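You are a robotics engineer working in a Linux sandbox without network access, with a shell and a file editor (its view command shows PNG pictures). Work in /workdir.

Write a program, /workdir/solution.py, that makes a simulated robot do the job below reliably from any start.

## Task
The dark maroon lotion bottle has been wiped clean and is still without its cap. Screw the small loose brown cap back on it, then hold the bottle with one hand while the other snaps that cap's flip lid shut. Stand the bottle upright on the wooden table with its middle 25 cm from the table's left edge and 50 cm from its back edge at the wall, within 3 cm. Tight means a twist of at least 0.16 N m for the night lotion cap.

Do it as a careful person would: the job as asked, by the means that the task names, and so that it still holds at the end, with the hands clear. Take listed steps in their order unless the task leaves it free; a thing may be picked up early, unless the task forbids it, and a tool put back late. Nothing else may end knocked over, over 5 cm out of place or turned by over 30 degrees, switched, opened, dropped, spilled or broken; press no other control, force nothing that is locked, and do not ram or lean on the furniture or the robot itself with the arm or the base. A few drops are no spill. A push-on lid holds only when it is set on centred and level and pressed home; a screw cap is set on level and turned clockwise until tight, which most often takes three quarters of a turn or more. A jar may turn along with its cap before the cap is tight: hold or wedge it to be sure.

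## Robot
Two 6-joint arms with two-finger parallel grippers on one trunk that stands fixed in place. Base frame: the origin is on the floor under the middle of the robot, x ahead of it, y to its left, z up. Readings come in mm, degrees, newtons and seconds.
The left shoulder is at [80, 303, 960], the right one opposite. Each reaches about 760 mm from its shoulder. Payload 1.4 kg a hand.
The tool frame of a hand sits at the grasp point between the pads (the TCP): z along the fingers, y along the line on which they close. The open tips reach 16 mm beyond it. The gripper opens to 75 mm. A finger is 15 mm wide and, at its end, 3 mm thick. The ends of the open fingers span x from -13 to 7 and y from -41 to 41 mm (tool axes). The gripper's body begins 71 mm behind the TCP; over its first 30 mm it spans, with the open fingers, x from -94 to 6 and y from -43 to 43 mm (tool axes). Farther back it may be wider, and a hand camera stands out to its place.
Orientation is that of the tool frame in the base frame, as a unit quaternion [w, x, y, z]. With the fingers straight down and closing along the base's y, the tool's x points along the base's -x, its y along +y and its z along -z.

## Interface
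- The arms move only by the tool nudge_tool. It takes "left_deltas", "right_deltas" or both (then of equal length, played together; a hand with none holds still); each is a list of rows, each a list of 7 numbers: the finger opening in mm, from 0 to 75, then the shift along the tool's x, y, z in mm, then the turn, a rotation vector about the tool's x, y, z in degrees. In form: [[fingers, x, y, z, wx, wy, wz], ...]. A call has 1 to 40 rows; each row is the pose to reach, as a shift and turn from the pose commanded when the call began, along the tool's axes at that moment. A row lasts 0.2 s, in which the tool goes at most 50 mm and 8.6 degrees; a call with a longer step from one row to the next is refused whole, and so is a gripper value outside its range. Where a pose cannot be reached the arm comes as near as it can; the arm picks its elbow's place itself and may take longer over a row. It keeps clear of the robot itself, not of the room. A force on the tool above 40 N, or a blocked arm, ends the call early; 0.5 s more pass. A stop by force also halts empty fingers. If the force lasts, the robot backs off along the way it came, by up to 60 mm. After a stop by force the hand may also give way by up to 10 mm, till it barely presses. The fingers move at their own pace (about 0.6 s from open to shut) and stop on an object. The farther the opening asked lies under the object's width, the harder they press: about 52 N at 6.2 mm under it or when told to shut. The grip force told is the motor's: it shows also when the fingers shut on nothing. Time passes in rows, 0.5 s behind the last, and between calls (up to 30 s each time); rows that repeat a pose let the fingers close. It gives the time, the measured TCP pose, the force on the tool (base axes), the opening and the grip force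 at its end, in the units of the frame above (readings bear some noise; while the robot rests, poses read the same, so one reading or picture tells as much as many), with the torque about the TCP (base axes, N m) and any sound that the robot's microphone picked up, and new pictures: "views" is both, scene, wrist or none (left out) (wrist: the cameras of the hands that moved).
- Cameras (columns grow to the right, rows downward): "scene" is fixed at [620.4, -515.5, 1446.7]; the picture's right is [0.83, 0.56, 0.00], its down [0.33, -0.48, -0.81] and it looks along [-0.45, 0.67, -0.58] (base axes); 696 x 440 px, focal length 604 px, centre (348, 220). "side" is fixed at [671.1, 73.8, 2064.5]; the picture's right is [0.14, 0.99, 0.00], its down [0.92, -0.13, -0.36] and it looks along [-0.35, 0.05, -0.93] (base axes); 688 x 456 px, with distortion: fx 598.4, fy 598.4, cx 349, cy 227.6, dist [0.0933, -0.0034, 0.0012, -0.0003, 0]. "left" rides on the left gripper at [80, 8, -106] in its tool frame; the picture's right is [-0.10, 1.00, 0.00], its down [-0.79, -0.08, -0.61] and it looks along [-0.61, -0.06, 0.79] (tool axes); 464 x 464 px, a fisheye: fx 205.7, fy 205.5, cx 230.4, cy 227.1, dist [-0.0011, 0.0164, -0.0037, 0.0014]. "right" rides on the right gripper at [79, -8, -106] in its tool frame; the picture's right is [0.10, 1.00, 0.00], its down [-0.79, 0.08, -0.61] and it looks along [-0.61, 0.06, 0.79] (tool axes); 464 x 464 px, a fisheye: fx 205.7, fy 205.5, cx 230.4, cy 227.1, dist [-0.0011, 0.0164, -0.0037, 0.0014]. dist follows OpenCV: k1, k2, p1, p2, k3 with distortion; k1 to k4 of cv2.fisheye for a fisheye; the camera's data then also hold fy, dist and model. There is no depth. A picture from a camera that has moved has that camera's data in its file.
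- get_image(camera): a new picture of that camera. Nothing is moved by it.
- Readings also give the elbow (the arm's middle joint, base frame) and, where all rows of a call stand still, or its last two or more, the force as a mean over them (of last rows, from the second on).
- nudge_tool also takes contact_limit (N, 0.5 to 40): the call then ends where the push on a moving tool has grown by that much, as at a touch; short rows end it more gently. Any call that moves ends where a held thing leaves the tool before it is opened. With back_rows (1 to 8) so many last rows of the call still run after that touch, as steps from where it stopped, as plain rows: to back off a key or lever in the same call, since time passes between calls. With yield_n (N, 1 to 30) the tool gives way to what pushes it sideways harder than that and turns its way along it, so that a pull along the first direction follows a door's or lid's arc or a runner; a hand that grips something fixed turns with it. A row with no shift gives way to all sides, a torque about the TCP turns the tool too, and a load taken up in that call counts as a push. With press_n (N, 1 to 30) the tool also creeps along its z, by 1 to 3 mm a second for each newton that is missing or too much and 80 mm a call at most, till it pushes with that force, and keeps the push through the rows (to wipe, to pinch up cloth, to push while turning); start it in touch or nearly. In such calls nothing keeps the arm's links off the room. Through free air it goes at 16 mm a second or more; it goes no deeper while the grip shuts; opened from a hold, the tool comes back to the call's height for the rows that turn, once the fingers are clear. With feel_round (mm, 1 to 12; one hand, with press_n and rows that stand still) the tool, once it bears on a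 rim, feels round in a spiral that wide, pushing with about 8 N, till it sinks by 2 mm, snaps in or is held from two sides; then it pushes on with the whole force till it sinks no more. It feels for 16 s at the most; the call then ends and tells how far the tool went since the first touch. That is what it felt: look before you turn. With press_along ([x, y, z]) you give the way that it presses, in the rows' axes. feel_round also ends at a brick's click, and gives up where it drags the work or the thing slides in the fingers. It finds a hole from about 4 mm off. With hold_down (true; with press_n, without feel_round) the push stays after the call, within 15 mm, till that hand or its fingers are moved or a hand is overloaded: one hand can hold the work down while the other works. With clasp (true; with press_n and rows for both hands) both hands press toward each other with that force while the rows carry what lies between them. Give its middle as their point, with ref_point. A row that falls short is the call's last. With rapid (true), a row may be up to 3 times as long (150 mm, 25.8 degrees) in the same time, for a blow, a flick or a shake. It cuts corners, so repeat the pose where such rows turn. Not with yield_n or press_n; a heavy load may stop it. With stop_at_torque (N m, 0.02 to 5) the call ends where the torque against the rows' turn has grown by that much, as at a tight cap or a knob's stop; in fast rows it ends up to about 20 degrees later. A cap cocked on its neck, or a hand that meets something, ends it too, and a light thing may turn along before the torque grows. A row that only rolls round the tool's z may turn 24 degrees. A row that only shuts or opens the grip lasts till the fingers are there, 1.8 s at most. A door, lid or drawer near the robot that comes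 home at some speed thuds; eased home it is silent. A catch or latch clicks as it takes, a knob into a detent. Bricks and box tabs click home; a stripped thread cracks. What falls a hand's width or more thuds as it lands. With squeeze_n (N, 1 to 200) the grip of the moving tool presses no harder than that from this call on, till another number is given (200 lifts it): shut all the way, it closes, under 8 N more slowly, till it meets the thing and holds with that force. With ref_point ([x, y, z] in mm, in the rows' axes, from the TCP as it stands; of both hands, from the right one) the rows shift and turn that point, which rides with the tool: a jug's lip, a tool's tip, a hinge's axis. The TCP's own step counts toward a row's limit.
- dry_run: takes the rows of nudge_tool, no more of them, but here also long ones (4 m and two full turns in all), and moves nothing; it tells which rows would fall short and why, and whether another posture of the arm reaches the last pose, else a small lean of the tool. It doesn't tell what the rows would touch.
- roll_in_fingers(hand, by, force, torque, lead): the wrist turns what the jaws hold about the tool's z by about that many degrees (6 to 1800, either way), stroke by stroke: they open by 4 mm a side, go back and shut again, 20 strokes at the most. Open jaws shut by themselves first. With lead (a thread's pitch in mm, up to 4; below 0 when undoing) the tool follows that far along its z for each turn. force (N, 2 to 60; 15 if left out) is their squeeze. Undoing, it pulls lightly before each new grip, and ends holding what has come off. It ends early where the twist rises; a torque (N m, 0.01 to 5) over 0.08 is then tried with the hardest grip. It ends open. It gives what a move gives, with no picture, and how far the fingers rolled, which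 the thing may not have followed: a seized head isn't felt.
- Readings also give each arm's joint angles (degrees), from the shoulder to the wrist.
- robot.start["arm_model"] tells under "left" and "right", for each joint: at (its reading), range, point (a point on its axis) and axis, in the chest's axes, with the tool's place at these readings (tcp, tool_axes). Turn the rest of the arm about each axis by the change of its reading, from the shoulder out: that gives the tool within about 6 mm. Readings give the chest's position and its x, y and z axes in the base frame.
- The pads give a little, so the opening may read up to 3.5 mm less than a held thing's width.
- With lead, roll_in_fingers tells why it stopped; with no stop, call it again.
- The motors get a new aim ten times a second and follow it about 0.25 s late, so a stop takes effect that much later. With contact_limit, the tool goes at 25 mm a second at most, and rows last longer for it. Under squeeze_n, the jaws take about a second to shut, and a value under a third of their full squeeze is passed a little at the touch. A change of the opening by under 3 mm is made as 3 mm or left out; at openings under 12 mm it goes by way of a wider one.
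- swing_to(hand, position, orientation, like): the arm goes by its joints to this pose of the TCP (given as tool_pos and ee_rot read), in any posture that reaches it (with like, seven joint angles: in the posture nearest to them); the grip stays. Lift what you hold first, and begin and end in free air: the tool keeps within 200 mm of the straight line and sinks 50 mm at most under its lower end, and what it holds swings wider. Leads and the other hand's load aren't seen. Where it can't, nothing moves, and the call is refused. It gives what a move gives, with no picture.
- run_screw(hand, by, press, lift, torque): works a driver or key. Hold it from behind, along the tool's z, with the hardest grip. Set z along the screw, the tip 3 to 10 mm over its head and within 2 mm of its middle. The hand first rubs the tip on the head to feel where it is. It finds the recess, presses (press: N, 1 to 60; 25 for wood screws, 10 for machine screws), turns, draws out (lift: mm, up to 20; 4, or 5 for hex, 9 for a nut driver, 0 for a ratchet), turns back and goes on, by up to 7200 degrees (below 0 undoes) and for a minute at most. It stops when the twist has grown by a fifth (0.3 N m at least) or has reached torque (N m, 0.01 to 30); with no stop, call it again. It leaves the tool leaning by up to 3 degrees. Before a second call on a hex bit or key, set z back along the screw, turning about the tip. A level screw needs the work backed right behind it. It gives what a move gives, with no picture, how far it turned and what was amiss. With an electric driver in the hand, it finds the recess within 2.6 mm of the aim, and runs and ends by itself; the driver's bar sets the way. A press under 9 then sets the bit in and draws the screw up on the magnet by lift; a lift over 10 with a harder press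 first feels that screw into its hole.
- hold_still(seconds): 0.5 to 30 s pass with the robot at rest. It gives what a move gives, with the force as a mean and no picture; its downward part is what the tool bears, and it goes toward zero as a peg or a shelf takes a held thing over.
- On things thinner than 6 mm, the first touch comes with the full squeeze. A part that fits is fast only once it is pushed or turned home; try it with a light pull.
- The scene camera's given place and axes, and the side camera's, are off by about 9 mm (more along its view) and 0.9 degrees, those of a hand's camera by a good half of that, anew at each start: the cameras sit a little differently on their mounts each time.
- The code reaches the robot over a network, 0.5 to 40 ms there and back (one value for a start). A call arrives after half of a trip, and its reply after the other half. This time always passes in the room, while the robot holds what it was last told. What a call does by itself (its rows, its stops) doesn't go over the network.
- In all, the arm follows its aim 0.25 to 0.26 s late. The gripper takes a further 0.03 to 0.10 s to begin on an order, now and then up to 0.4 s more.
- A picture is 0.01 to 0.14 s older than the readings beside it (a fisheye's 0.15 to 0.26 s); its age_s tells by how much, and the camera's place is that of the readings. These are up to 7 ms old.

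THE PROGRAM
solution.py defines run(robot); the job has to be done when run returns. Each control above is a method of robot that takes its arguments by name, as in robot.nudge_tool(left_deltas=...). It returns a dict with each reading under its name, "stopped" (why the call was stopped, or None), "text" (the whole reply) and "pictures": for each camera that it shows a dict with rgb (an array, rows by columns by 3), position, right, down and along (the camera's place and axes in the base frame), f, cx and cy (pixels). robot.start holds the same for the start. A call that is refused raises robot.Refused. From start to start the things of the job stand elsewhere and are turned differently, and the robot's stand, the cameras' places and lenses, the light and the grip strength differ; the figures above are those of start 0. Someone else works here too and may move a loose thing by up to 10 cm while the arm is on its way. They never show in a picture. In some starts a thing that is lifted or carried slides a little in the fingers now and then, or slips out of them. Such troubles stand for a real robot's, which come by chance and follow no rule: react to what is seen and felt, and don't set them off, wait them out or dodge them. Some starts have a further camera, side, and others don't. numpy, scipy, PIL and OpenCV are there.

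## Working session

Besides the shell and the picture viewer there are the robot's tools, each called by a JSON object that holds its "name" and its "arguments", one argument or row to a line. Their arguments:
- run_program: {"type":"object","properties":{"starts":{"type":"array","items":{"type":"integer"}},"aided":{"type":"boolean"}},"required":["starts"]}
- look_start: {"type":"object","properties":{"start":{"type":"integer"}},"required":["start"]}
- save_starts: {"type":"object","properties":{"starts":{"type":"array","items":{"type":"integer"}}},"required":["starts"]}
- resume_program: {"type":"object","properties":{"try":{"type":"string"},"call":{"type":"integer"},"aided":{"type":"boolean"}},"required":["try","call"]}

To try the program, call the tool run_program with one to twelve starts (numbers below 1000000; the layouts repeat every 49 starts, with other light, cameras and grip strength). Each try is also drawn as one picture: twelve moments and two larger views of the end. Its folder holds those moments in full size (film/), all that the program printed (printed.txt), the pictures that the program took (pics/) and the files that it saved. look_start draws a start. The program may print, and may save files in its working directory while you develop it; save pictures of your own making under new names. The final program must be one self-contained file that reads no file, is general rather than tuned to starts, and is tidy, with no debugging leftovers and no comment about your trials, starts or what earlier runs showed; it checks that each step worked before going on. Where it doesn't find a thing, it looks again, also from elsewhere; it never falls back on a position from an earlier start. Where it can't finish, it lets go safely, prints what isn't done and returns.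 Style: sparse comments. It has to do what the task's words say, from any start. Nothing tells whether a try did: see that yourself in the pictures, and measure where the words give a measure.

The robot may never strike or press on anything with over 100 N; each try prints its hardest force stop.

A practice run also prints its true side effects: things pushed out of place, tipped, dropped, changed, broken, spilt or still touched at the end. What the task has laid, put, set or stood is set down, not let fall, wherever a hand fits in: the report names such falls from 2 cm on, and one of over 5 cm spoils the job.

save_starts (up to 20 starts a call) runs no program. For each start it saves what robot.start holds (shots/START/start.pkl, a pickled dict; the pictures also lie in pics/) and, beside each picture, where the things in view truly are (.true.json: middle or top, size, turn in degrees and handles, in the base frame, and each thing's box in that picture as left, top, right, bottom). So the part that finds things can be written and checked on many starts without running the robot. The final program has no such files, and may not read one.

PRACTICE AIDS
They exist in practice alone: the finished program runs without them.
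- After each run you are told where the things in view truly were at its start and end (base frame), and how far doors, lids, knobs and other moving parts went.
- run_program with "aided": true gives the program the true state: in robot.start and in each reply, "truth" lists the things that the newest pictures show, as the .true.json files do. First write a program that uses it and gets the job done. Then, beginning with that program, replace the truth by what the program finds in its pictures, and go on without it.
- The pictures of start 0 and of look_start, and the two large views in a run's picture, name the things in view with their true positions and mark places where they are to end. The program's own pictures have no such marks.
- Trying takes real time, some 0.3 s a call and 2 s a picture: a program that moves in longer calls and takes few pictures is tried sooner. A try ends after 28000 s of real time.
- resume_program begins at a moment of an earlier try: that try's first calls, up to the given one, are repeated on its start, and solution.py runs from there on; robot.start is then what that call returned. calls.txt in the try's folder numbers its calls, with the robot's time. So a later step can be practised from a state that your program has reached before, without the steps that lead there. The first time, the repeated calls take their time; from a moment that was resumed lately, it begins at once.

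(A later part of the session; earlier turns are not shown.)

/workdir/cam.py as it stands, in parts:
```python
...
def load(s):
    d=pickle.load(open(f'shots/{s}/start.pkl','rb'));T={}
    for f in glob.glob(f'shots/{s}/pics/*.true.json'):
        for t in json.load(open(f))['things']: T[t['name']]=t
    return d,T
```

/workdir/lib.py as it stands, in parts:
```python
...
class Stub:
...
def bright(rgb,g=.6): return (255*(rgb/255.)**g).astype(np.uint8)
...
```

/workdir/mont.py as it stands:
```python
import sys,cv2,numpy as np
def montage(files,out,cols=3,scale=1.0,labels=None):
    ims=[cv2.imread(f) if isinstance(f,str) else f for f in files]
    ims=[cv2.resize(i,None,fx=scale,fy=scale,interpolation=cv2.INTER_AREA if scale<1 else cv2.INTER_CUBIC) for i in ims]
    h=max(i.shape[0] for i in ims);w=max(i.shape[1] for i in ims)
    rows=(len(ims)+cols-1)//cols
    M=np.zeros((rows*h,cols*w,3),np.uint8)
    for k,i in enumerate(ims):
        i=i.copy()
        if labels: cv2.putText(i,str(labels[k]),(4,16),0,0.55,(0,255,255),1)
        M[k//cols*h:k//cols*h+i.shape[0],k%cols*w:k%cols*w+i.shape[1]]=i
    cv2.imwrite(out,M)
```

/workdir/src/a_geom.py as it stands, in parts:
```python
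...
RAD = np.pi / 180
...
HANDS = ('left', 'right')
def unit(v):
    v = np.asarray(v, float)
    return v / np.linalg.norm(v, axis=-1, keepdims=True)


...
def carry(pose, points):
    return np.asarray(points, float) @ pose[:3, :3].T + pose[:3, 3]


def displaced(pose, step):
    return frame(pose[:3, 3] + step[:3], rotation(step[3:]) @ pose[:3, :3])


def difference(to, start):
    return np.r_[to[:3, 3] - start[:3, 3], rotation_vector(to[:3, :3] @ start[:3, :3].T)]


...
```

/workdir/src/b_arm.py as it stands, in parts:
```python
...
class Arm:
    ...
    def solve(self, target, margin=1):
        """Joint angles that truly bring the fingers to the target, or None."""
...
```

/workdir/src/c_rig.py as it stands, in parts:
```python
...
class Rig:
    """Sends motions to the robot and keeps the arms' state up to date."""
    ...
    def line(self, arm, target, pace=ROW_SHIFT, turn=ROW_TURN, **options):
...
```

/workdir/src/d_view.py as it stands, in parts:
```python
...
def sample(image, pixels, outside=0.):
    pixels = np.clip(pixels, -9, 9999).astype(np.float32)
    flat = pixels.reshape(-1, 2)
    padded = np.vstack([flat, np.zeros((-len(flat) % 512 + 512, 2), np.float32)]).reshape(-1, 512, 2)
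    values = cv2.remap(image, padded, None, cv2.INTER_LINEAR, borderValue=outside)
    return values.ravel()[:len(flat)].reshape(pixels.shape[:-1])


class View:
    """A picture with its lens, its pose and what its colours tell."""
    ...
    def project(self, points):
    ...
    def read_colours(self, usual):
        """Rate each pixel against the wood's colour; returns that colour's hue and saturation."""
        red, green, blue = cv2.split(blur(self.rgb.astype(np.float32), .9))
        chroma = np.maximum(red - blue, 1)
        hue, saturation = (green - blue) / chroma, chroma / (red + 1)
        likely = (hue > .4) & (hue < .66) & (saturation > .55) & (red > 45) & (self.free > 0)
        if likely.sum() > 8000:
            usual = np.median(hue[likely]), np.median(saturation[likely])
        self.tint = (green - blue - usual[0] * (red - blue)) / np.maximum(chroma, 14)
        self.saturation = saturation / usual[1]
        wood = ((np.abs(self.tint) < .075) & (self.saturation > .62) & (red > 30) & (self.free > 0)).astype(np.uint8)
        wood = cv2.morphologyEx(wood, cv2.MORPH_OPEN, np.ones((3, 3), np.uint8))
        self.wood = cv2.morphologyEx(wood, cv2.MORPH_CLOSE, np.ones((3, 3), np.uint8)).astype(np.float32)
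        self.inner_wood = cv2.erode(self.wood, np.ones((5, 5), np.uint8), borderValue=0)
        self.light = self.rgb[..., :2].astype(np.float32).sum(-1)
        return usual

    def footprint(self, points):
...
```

View /workdir/v/a.png

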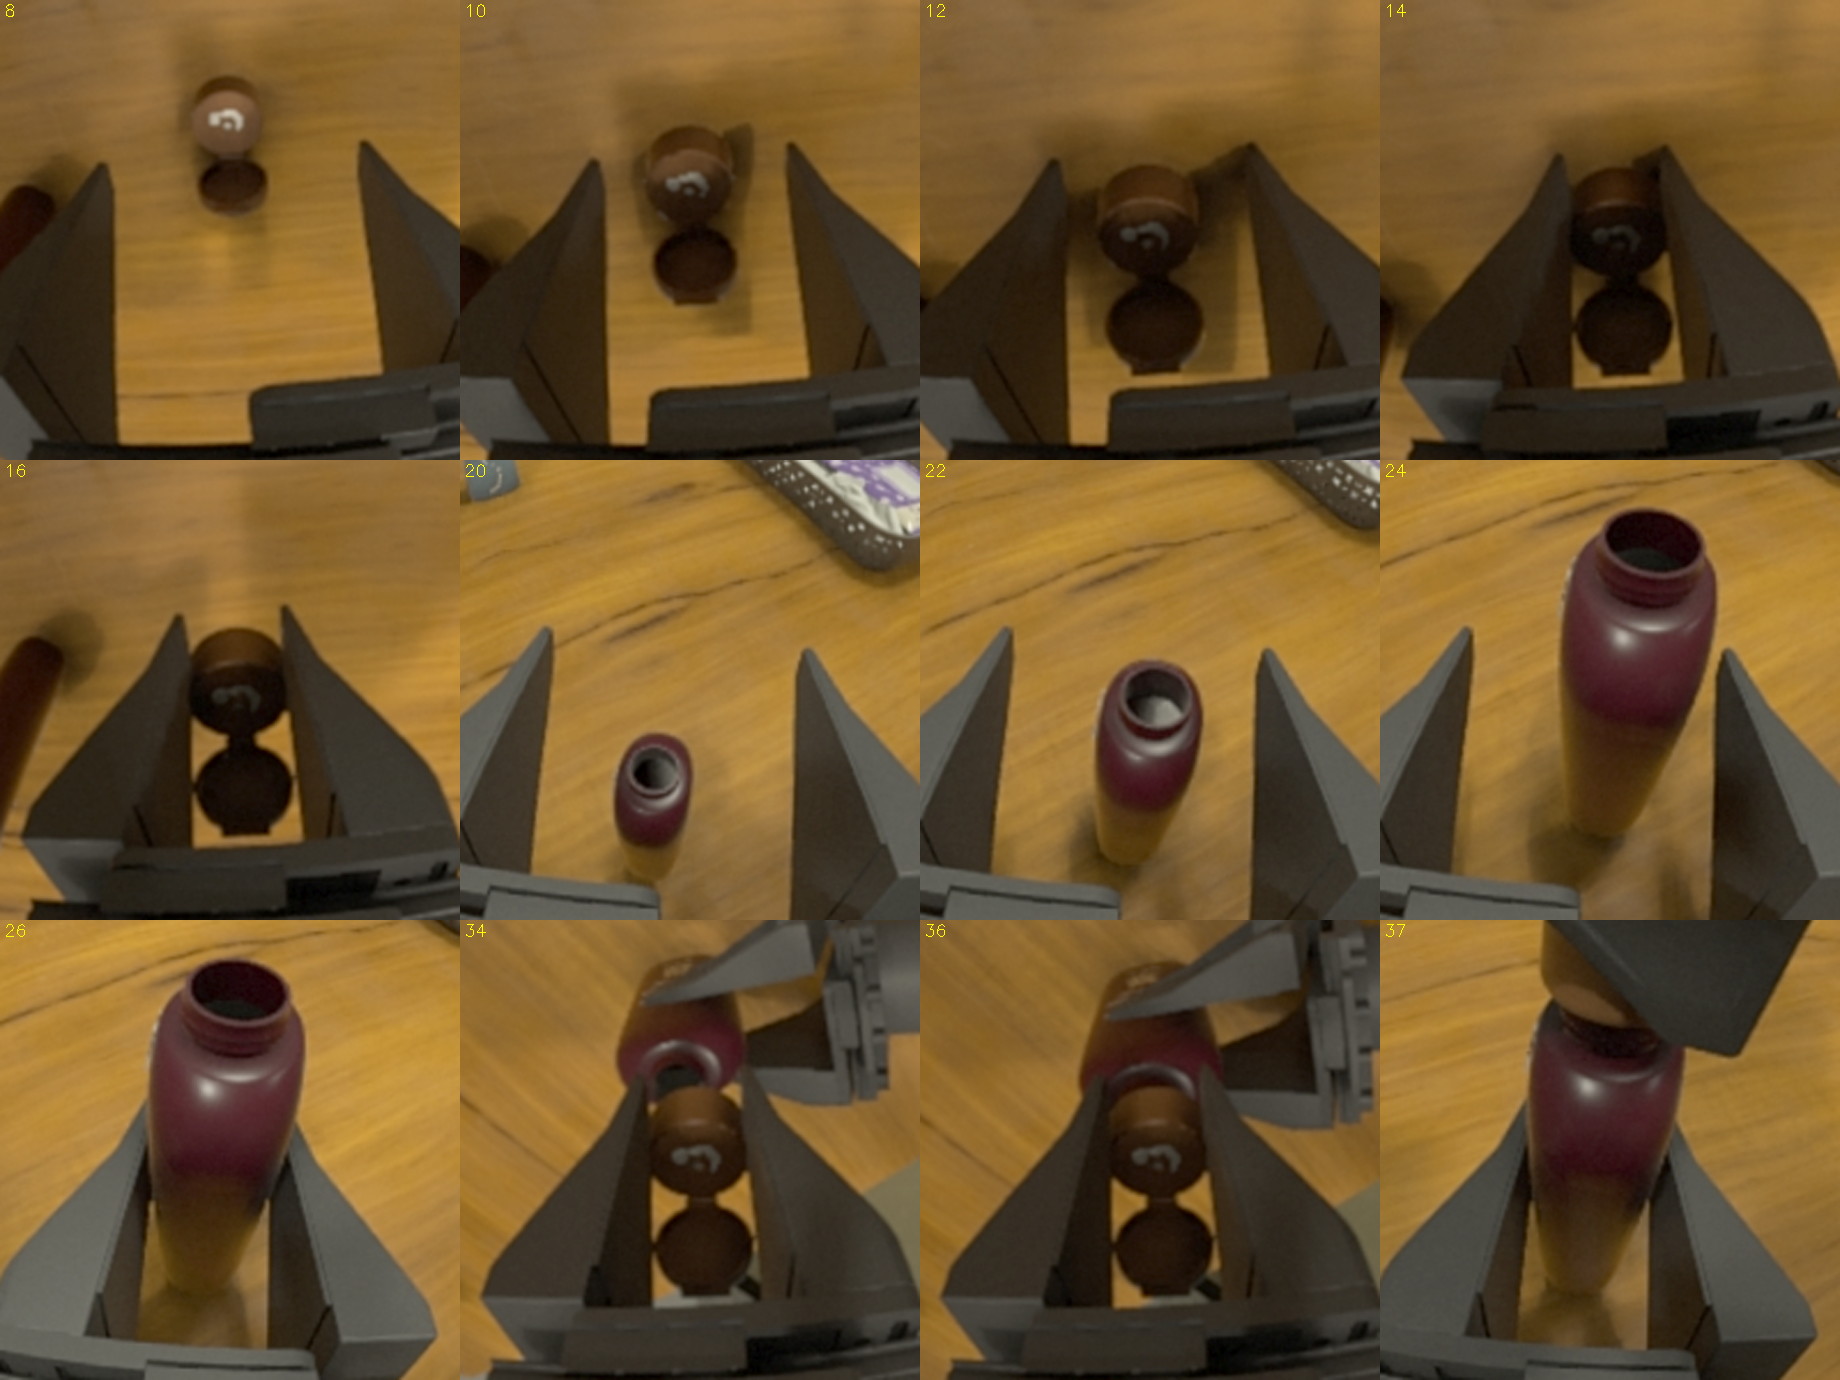

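```bash
cd /workdir && cat > src/g_fit.py <<'E'


# ---------------------------------------------------------------- outlines

def spaced(line, pixels, spacing=2):
    """Points along a line at even steps in a picture, with the line's direction at each."""
    run = np.r_[0, np.cumsum(np.linalg.norm(np.diff(pixels, axis=0), axis=1) + 1e-6)]
    place = np.interp(np.arange(spacing / 2, run[-1], spacing), run, np.arange(len(run)))
    ways = np.diff(line, axis=0)[place.astype(int)]
    return line[place.astype(int)] + ways * (place % 1)[:, None], unit(ways)


class Solid:
    """A thing made of convex pieces."""

    def __init__(self, *parts):
        self.parts = parts
        self.corners = np.vstack(parts)

    def at(self, pose):
        return [carry(pose, part) for part in self.parts]

    def outline(self, view, pose):
        ahead = unit(carry(pose, self.corners.mean(0)) - view.position)
        right = unit(np.cross(view.pose[:3, 1], ahead))
        basis = np.column_stack([right, np.cross(ahead, right)]) * view.focal[0]

        def flat(points):
            ray = points - view.position
            return ray @ basis / np.maximum(ray @ ahead, 10)[:, None]

        rings = []
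        for part in self.at(pose):
            order = cv2.convexHull(flat(part).astype(np.float32), returnPoints=False).ravel()
            rings.append(part[np.r_[order, order[0]]])
        corners, found = [flat(ring) for ring in rings], []
        for ring, own in zip(rings, corners):
            points, ways = spaced(ring, own)
            bare, pixels = np.ones(len(points), bool), flat(points)
            for other in corners:
                if other is not own:
                    inward = unit(np.diff(other, axis=0) + 1e-9)[:, ::-1] * [-1, 1]
                    bare &= (pixels @ inward.T - (other[:-1] * inward).sum(1)).min(1) < -1
            found.append(np.hstack([points, ways])[bare])
        return np.hsplit(np.vstack(found), 2)


class Fingertips:
    """The edges of both fingers that their own camera sees."""

    EDGE = np.array([(-24, 0, -9), (-15, 0, 1), (-9.7, 0, 8), (-5, 0, 13), (0, 0, 15.5), (4, 0, 16), (5.5, 1.5, 16),
                     (5, 3, 16), (5, 7.5, 5), (5, 10.5, -6), (5, 15, -17)])

    def outline(self, view, pose):
        lines = [((self.EDGE + (0, view.opening / 2, 0)) * (1, side, 1))[::side] for side in (-1, 1)]
        lines = [carry(pose, line) for line in lines]
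        return np.hsplit(np.vstack([np.hstack(spaced(line, view.project(line), 1.5)) for line in lines]), 2)


def edge_profiles(view, shape, pose, reach):
    """Across each visible point of the outline: how much the picture brightens outward, and how the point moves."""
    points, ways = shape.outline(view, pose)
    pixels = view.project(points)
    seen = sample(view.free, pixels) > .5
    points, ways, pixels = points[seen], ways[seen], pixels[seen]
    outward = unit(view.project(points + .1 * ways) - pixels + 1e-12)[:, ::-1] * [1, -1]
    slopes = ((view.project(points[:, None] + .1 * np.eye(3)) - pixels[:, None]) * outward[:, None]).sum(-1) * 10
    across = pixels[:, None] + outward[:, None] * np.arange(-reach - 1, reach + 2)[:, None]
    rise = 0
    for image in view.contrasts:
        values = sample(image, across)
        rise = np.maximum(rise, (values[:, 2:] - values[:, :-2]) / (ndimage.uniform_filter1d(values, 7)[:, 1:-1] + 14))
    rise = rise * (sample(view.free, across[:, 1:-1]) > .9)
    return rise, np.hstack([slopes, np.cross(points - pose[:3, 3], slopes) * RAD])


def fit(views, shape, expected, spread, scales=(1, .6, .35, .2)):
    """The pose near the expected one whose outline lies best on edges, how well it does, and on how many points."""
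    spread = np.maximum(spread, 1e-3)
    pose, chance = expected, np.random.default_rng(0)

    def profiles(reach):
        return [np.vstack(both) for both in zip(*[edge_profiles(view, shape, pose, reach) for view in views])]

    rise, motion = profiles(3)
    if len(rise) < 12:
        return expected, 0., 0
    for scale in scales:
        sway = np.linalg.norm(motion * spread * scale, axis=1)
        reach = int(np.clip(2.5 * np.percentile(sway, 80), 4, 45))
        rise, motion = profiles(reach)
        if len(rise) < 12:
            return expected, 0., 0
        votes = ndimage.gaussian_filter1d(ndimage.maximum_filter1d(rise / (rise + .25), 1 + 2 * (reach // 14)),
                                          .5 + reach / 16)
        steps, best = np.zeros((1, 6)), np.zeros(6)
        for narrow in (1, .4, .2):
            steps = np.vstack([best, best + chance.normal(size=(160, 6)) * spread * scale * narrow])
            places = np.clip(np.round(steps @ motion.T).astype(int) + reach, 0, 2 * reach)
            cost = (((difference(pose, expected) + steps) / spread) ** 2).sum(1) / 2
            best = steps[(votes[np.arange(len(votes)), places].sum(1) - cost).argmax()]
        pose = displaced(pose, best)
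    offsets = np.arange(-3, 4)
    for width in (2, 1.5, 1.2, 1.2, 1.2):
        rise, motion = profiles(3)
        near = rise ** 2 * np.exp(-(offsets / width) ** 2 / 2)
        gaps, strength = near @ offsets / (near.sum(1) + 1e-9), np.sqrt(near.max(1))
        weighted = motion.T * (strength / (strength + .15)) ** 2 / (1 + gaps ** 2) * 2
        pose = displaced(pose, np.linalg.solve(weighted @ motion + np.diag(spread ** -2),
                                               1.3 * weighted @ gaps - difference(pose, expected) / spread ** 2))
    rise = profiles(3)[0][:, 3]
    return pose, (rise / (rise + .25)).sum() / max(len(rise), 12), len(rise)
E
python3 - <<'E'
import re
s=open('/workdir/src/d_view.py').read()
s=s.replace("""        self.light = self.rgb[..., :2].astype(np.float32).sum(-1)
""","""        self.light = self.rgb[..., :2].astype(np.float32).sum(-1)
        self.contrasts = green, np.maximum(green - blue, 0)
""")
open('/workdir/src/d_view.py','w').write(s)
E
cat >> lib.py <<'E'
def overlay(v,shapes,k=4,pad=14,size=None,g=.65):
    P=[v.project(s.outline(v,p)[0]) for s,p in shapes]; A=np.vstack(P); c=(A.min(0)+A.max(0))/2; r=np.ptp(A,axis=0).max()/2+pad
    size=size or 300; k=size/(2*r)
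    M=np.array([[k,0,-k*(c[0]-r)],[0,k,-k*(c[1]-r)]])
    im=cv2.warpAffine(np.ascontiguousarray(bright(v.rgb,g)[...,::-1]),M,(size,size),flags=cv2.INTER_CUBIC)
    for px,col in zip(P,[(0,255,0),(255,128,0),(255,0,255)]):
        for p,f in zip(px,sample(v.free,px)): cv2.circle(im,tuple(np.round((M@[*p,1])*8).astype(int)),8,col if f>.5 else (128,128,128),-1,cv2.LINE_AA,3)
    return im
E
cat > t3.py <<'E'
from lib import *
F=Fingertips();ims=[];D=[];RES=[]
for s in range(49):
    st=pickle.load(open(f'shots/{s}/start.pkl','rb'));g=Rig(Stub(st))
    for h in HANDS:
        a=g.arms[h];v=View(h,st['pictures'][h]);v.opening=a.grip;v.read_colours((.53,.75));v.contrasts=v.contrasts[:1];v.pose=a.mount
        t0=time.time();p,qq,n=fit([v],F,np.eye(4),np.array([4,4,4,.4,.4,.4]));d=difference(p,np.eye(4));D.append([*d,qq])
        if s<6: ims.append(overlay(v,[(F,p)],size=460));print(s,h,d,'%.2f'%qq,n,a.grip,'%.2f'%(time.time()-t0))
D=np.array(D);np.set_printoptions(precision=2);print(D[::2].mean(0),D[::2].std(0),D[1::2].mean(0),D[1::2].std(0),np.sort(D[:,6])[:10],sep='\n')
montage(ims,'v/a.png',4)
E
python3 t3.py
```

```text
0 left [ 2.5 -1.5 -3.3 -0.   0.8  0. ] 0.58 138 75.0 0.03
0 right [-4.4 -1.5 -4.1 -0.1  0.6 -0. ] 0.55 135 75.0 0.02
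1 left [-3.1  3.1  0.5 -0.1  0.4  0. ] 0.61 132 74.9 0.02
1 right [  1.6   2.6 -16.    0.2   0.8  -0.1] 0.58 151 74.9 0.02
2 left [ 8.1  4.7 -0.8 -0.   0.7 -0. ] 0.63 139 75.0 0.02
2 right [ 0.5  2.   3.2 -0.   0.6  0.1] 0.61 131 75.0 0.02
3 left [-6.3 -2.3  7.5 -0.2  0.4  0.1] 0.65 126 75.0 0.02
3 right [-7.3 -5.1  1.8  0.   0.3  0.1] 0.53 129 75.0 0.02
4 left [-6.5  4.6  2.6  0.1  0.5 -0.1] 0.53 129 75.1 0.02
4 right [ 9.8 -1.3 -9.2  0.3  0.9 -0.2] 0.63 149 75.1 0.02
5 left [ 6.1  1.9 -8.  -0.6  0.6  0.4] 0.61 145 74.9 0.02
5 right [-2.3 -2.2 -5.5  0.2  0.8 -0. ] 0.53 138 74.9 0.02
[-1.59  0.26 -0.56 -0.23  0.58  0.12  0.62]
[5.18 3.19 4.41 0.29 0.11 0.21 0.04]
[-2.99 -0.84 -0.36  0.23  0.58 -0.13  0.57]
[4.15 3.11 5.96 0.28 0.12 0.2  0.06]
[0.3  0.46 0.49 0.51 0.51 0.51 0.53 0.53 0.53 0.53]
```

View /workdir/v/a.png

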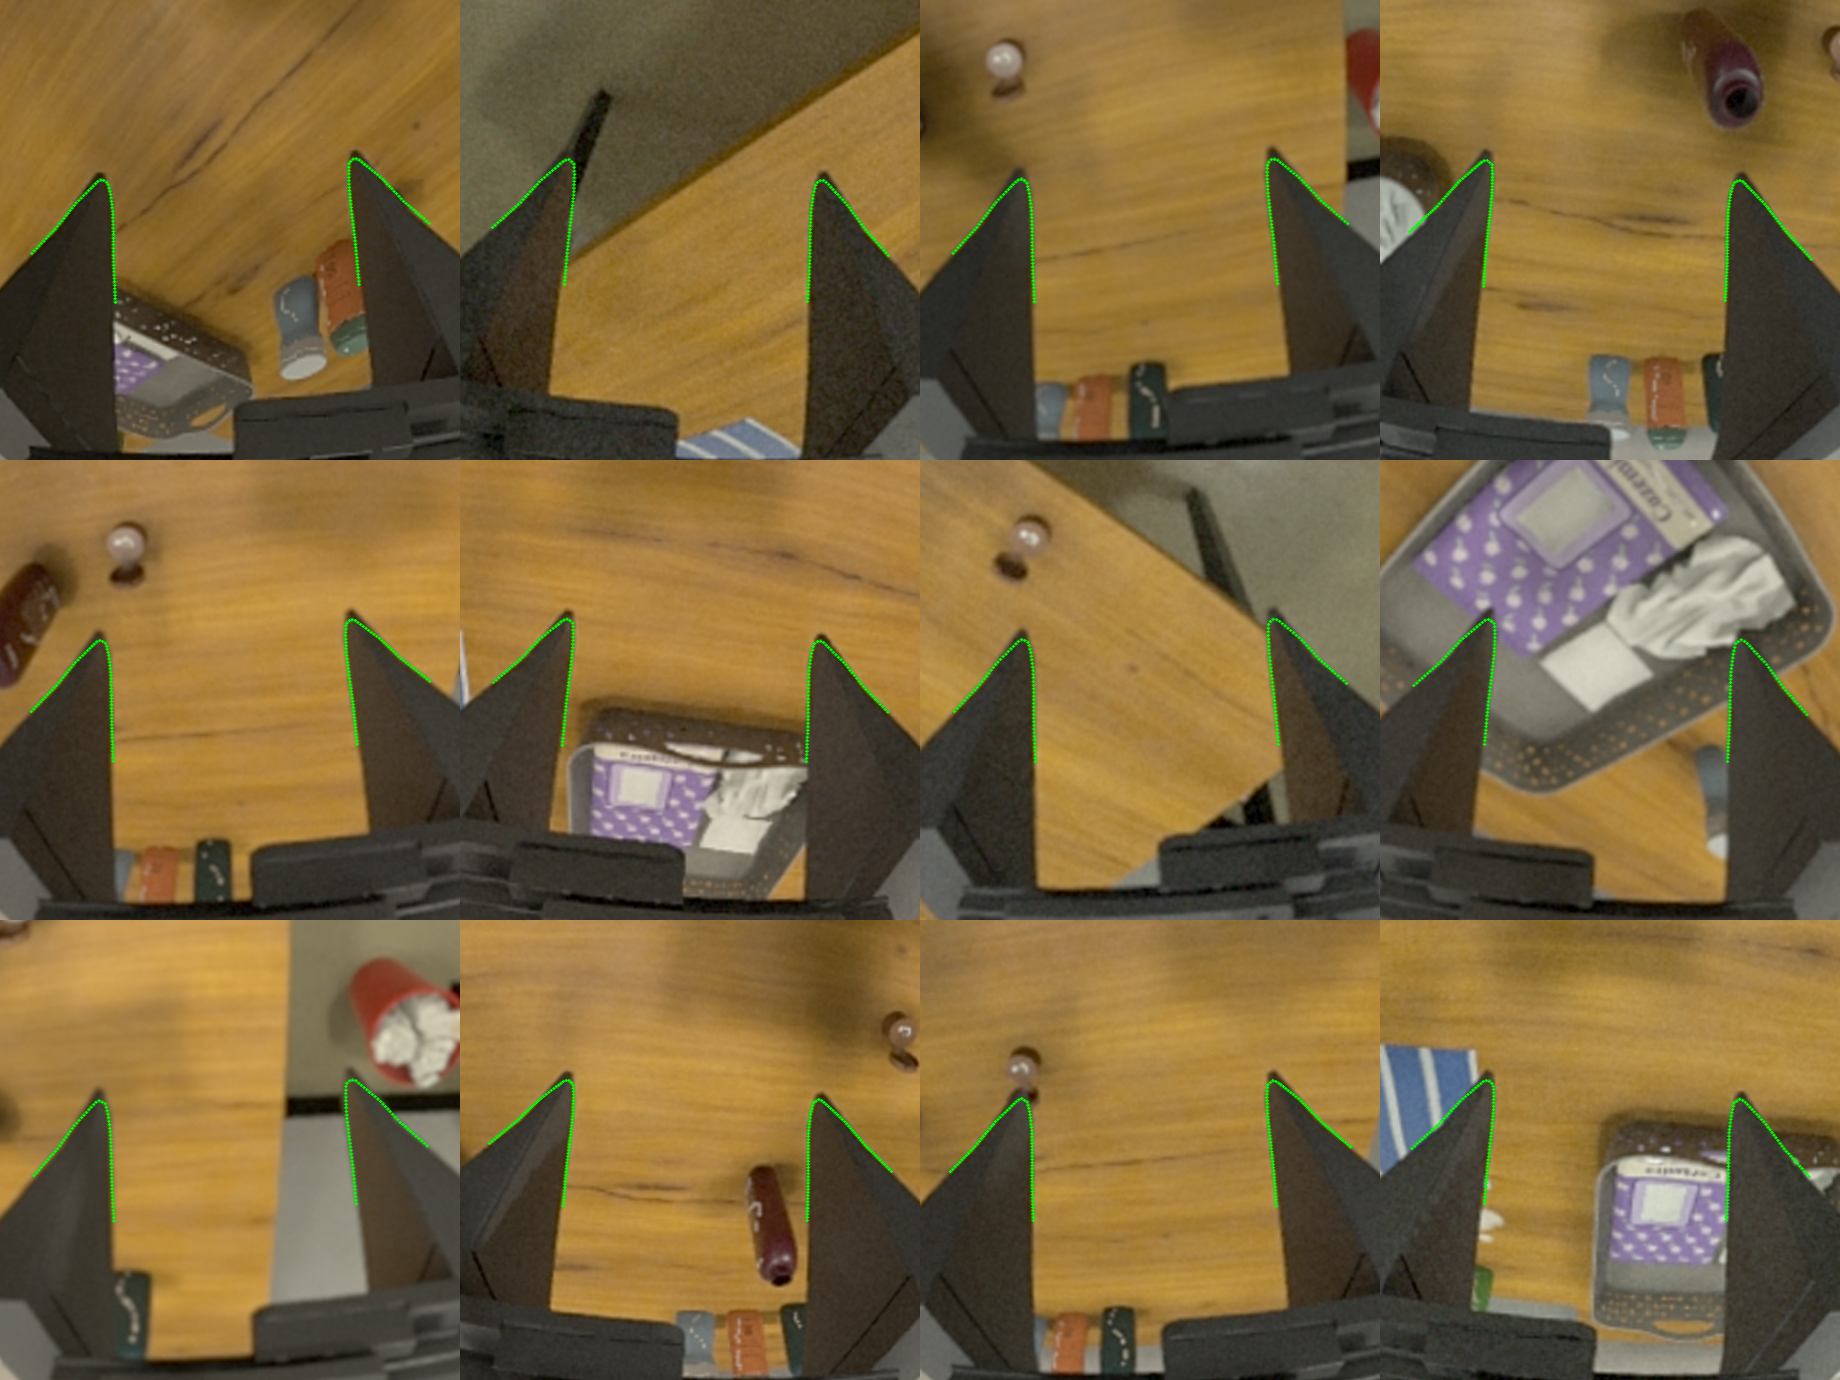

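```bash
cd /workdir && cat > t4.py <<'E'
from lib import *
V=[]
for s in range(49):
    st=pickle.load(open(f'shots/{s}/start.pkl','rb'));g=Rig(Stub(st))
    for h in HANDS:
        a=g.arms[h];v=View(h,st['pictures'][h]);v.opening=a.grip;v.read_colours((.53,.75));v.contrasts=v.contrasts[:1];v.pose=a.mount;V.append(v)
F=Fingertips()
E0=np.array([(-24, 0, -9), (-15, 0, 1), (-9.7, 0, 8), (-5, 0, 13), (0, 0, 15.5), (4, 0, 16), (5.5, 1, 16),(5.5,2.5,16),
                     (5, 4, 12), (5,6,8),(5, 7.5, 4), (5, 10.5, -6), (5, 15, -17)],float)
F.EDGE=E0.copy()
sig=np.array([(1,.3,1)]*5+[(1,.5,.3),(2,.7,.3),(2,1,.3)]+[(1,2,.01)]*5).ravel()
class Fixed:
    def __init__(s,E): s.E=E
    def outline(s,view,pose):
        P=[];W=[]
        for side in(-1,1):
            l=carry(pose,((s.E+(0,view.opening/2,0))*(1,side,1))[::side]);n=[6,5,4,3,2,1,1,3,3,3,6,6][::side]
            for i,k in enumerate(n):
                t=(np.arange(k)+.5)/k;P.append(l[i]+(l[i+1]-l[i])*t[:,None]);W.append(np.tile(unit(l[i+1]-l[i]),(k,1)))
        return np.vstack(P),np.vstack(W)
sp=np.array([4,4,4,.5,.5,.5])
for it in range(9):
    H=np.diag(sig**-2.);b=-(F.EDGE-E0).ravel()/sig**2;D=[];R=[]
    for v in V:
        p,qq,n=fit([v],F,np.eye(4),sp)
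        if qq<.45: continue
        rise,m=edge_profiles(v,Fixed(F.EDGE),p,4);o=np.arange(-4,5);near=rise**2*np.exp(-(o/2.5)**2/2);gap=near@o/(near.sum(1)+1e-9)*1.15
        w=(rise.max(1)>.25)/(1+gap**2/2)*6
        P,W=Fixed(F.EDGE).outline(v,p);px=v.project(P);out=unit(v.project(P+.1*W)-px)[:,::-1]*[1,-1]
        J=np.array([((v.project(Fixed(F.EDGE+.05*e.reshape(-1,3)).outline(v,p)[0])-px)*out).sum(1)*20 for e in np.eye(F.EDGE.size)]).T
        d=difference(p,np.eye(4));A=(m.T*w)@m+np.diag(sp**-2.);bp=(m.T*w)@gap-d/sp**2;B=(J.T*w)@m
        H+=(J.T*w)@J-B@np.linalg.solve(A,B.T);b+=(J.T*w)@gap-B@np.linalg.solve(A,bp);D.append([*d,qq]);R.append(np.sqrt(w@gap**2/w.sum()))
    F.EDGE=F.EDGE+np.linalg.solve(H,b).reshape(-1,3);np.set_printoptions(precision=2);print(len(D),np.mean(D,0),np.std(D,0),np.median(R))
print(F.EDGE.round(1).tolist())
montage([overlay(v,[(F,fit([v],F,np.eye(4),sp)[0])],size=600) for v in V[4:10]],'v/a.png',3)
E
python3 t4.py
```

```text
97 [-2.26 -0.32 -0.41 -0.    0.92 -0.01  0.59] [4.7  3.21 5.24 0.44 0.17 0.25 0.04] 0.702758731631137
97 [-0.68 -0.3  -1.2   0.04  0.26  0.02  0.65] [4.6  3.2  5.31 0.33 0.17 0.22 0.04] 0.2561823815895618
97 [-0.36 -0.29 -1.47  0.05  0.04  0.03  0.65] [4.59 3.2  5.32 0.3  0.16 0.21 0.04] 0.16523926815270612
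97 [-0.3  -0.29 -1.46  0.05 -0.01  0.03  0.65] [4.59 3.2  5.31 0.3  0.16 0.21 0.04] 0.16024360355561879
97 [-0.27 -0.29 -1.43  0.05 -0.02  0.03  0.65] [4.59 3.2  5.31 0.3  0.16 0.21 0.04] 0.15664803005485384
97 [-0.26 -0.29 -1.42  0.05 -0.01  0.03  0.65] [4.59 3.2  5.31 0.3  0.16 0.21 0.04] 0.15398706495100764
97 [-0.24 -0.29 -1.42  0.05 -0.01  0.04  0.65] [4.59 3.2  5.31 0.3  0.16 0.21 0.04] 0.15117584360702827
97 [-0.23 -0.29 -1.41  0.05 -0.01  0.04  0.65] [4.59 3.2  5.31 0.3  0.16 0.21 0.04] 0.15058086040162916
97 [-0.22 -0.29 -1.4   0.05 -0.01  0.03  0.65] [4.59 3.2  5.31 0.3  0.16 0.21 0.04] 0.15105990118891782
[[-26.2, 0.8, -6.1], [-16.5, 0.0, 3.6], [-10.9, -0.1, 9.2], [-4.4, -0.2, 15.6], [-1.7, -0.2, 16.9], [4.2, -0.1, 16.4], [7.9, -0.3, 16.3], [6.9, 2.5, 16.3], [6.5, 3.5, 12.0], [6.2, 4.4, 8.0], [6.2, 5.1, 4.0], [4.7, 8.1, -6.0], [5.0, 12.2, -17.0]]
```

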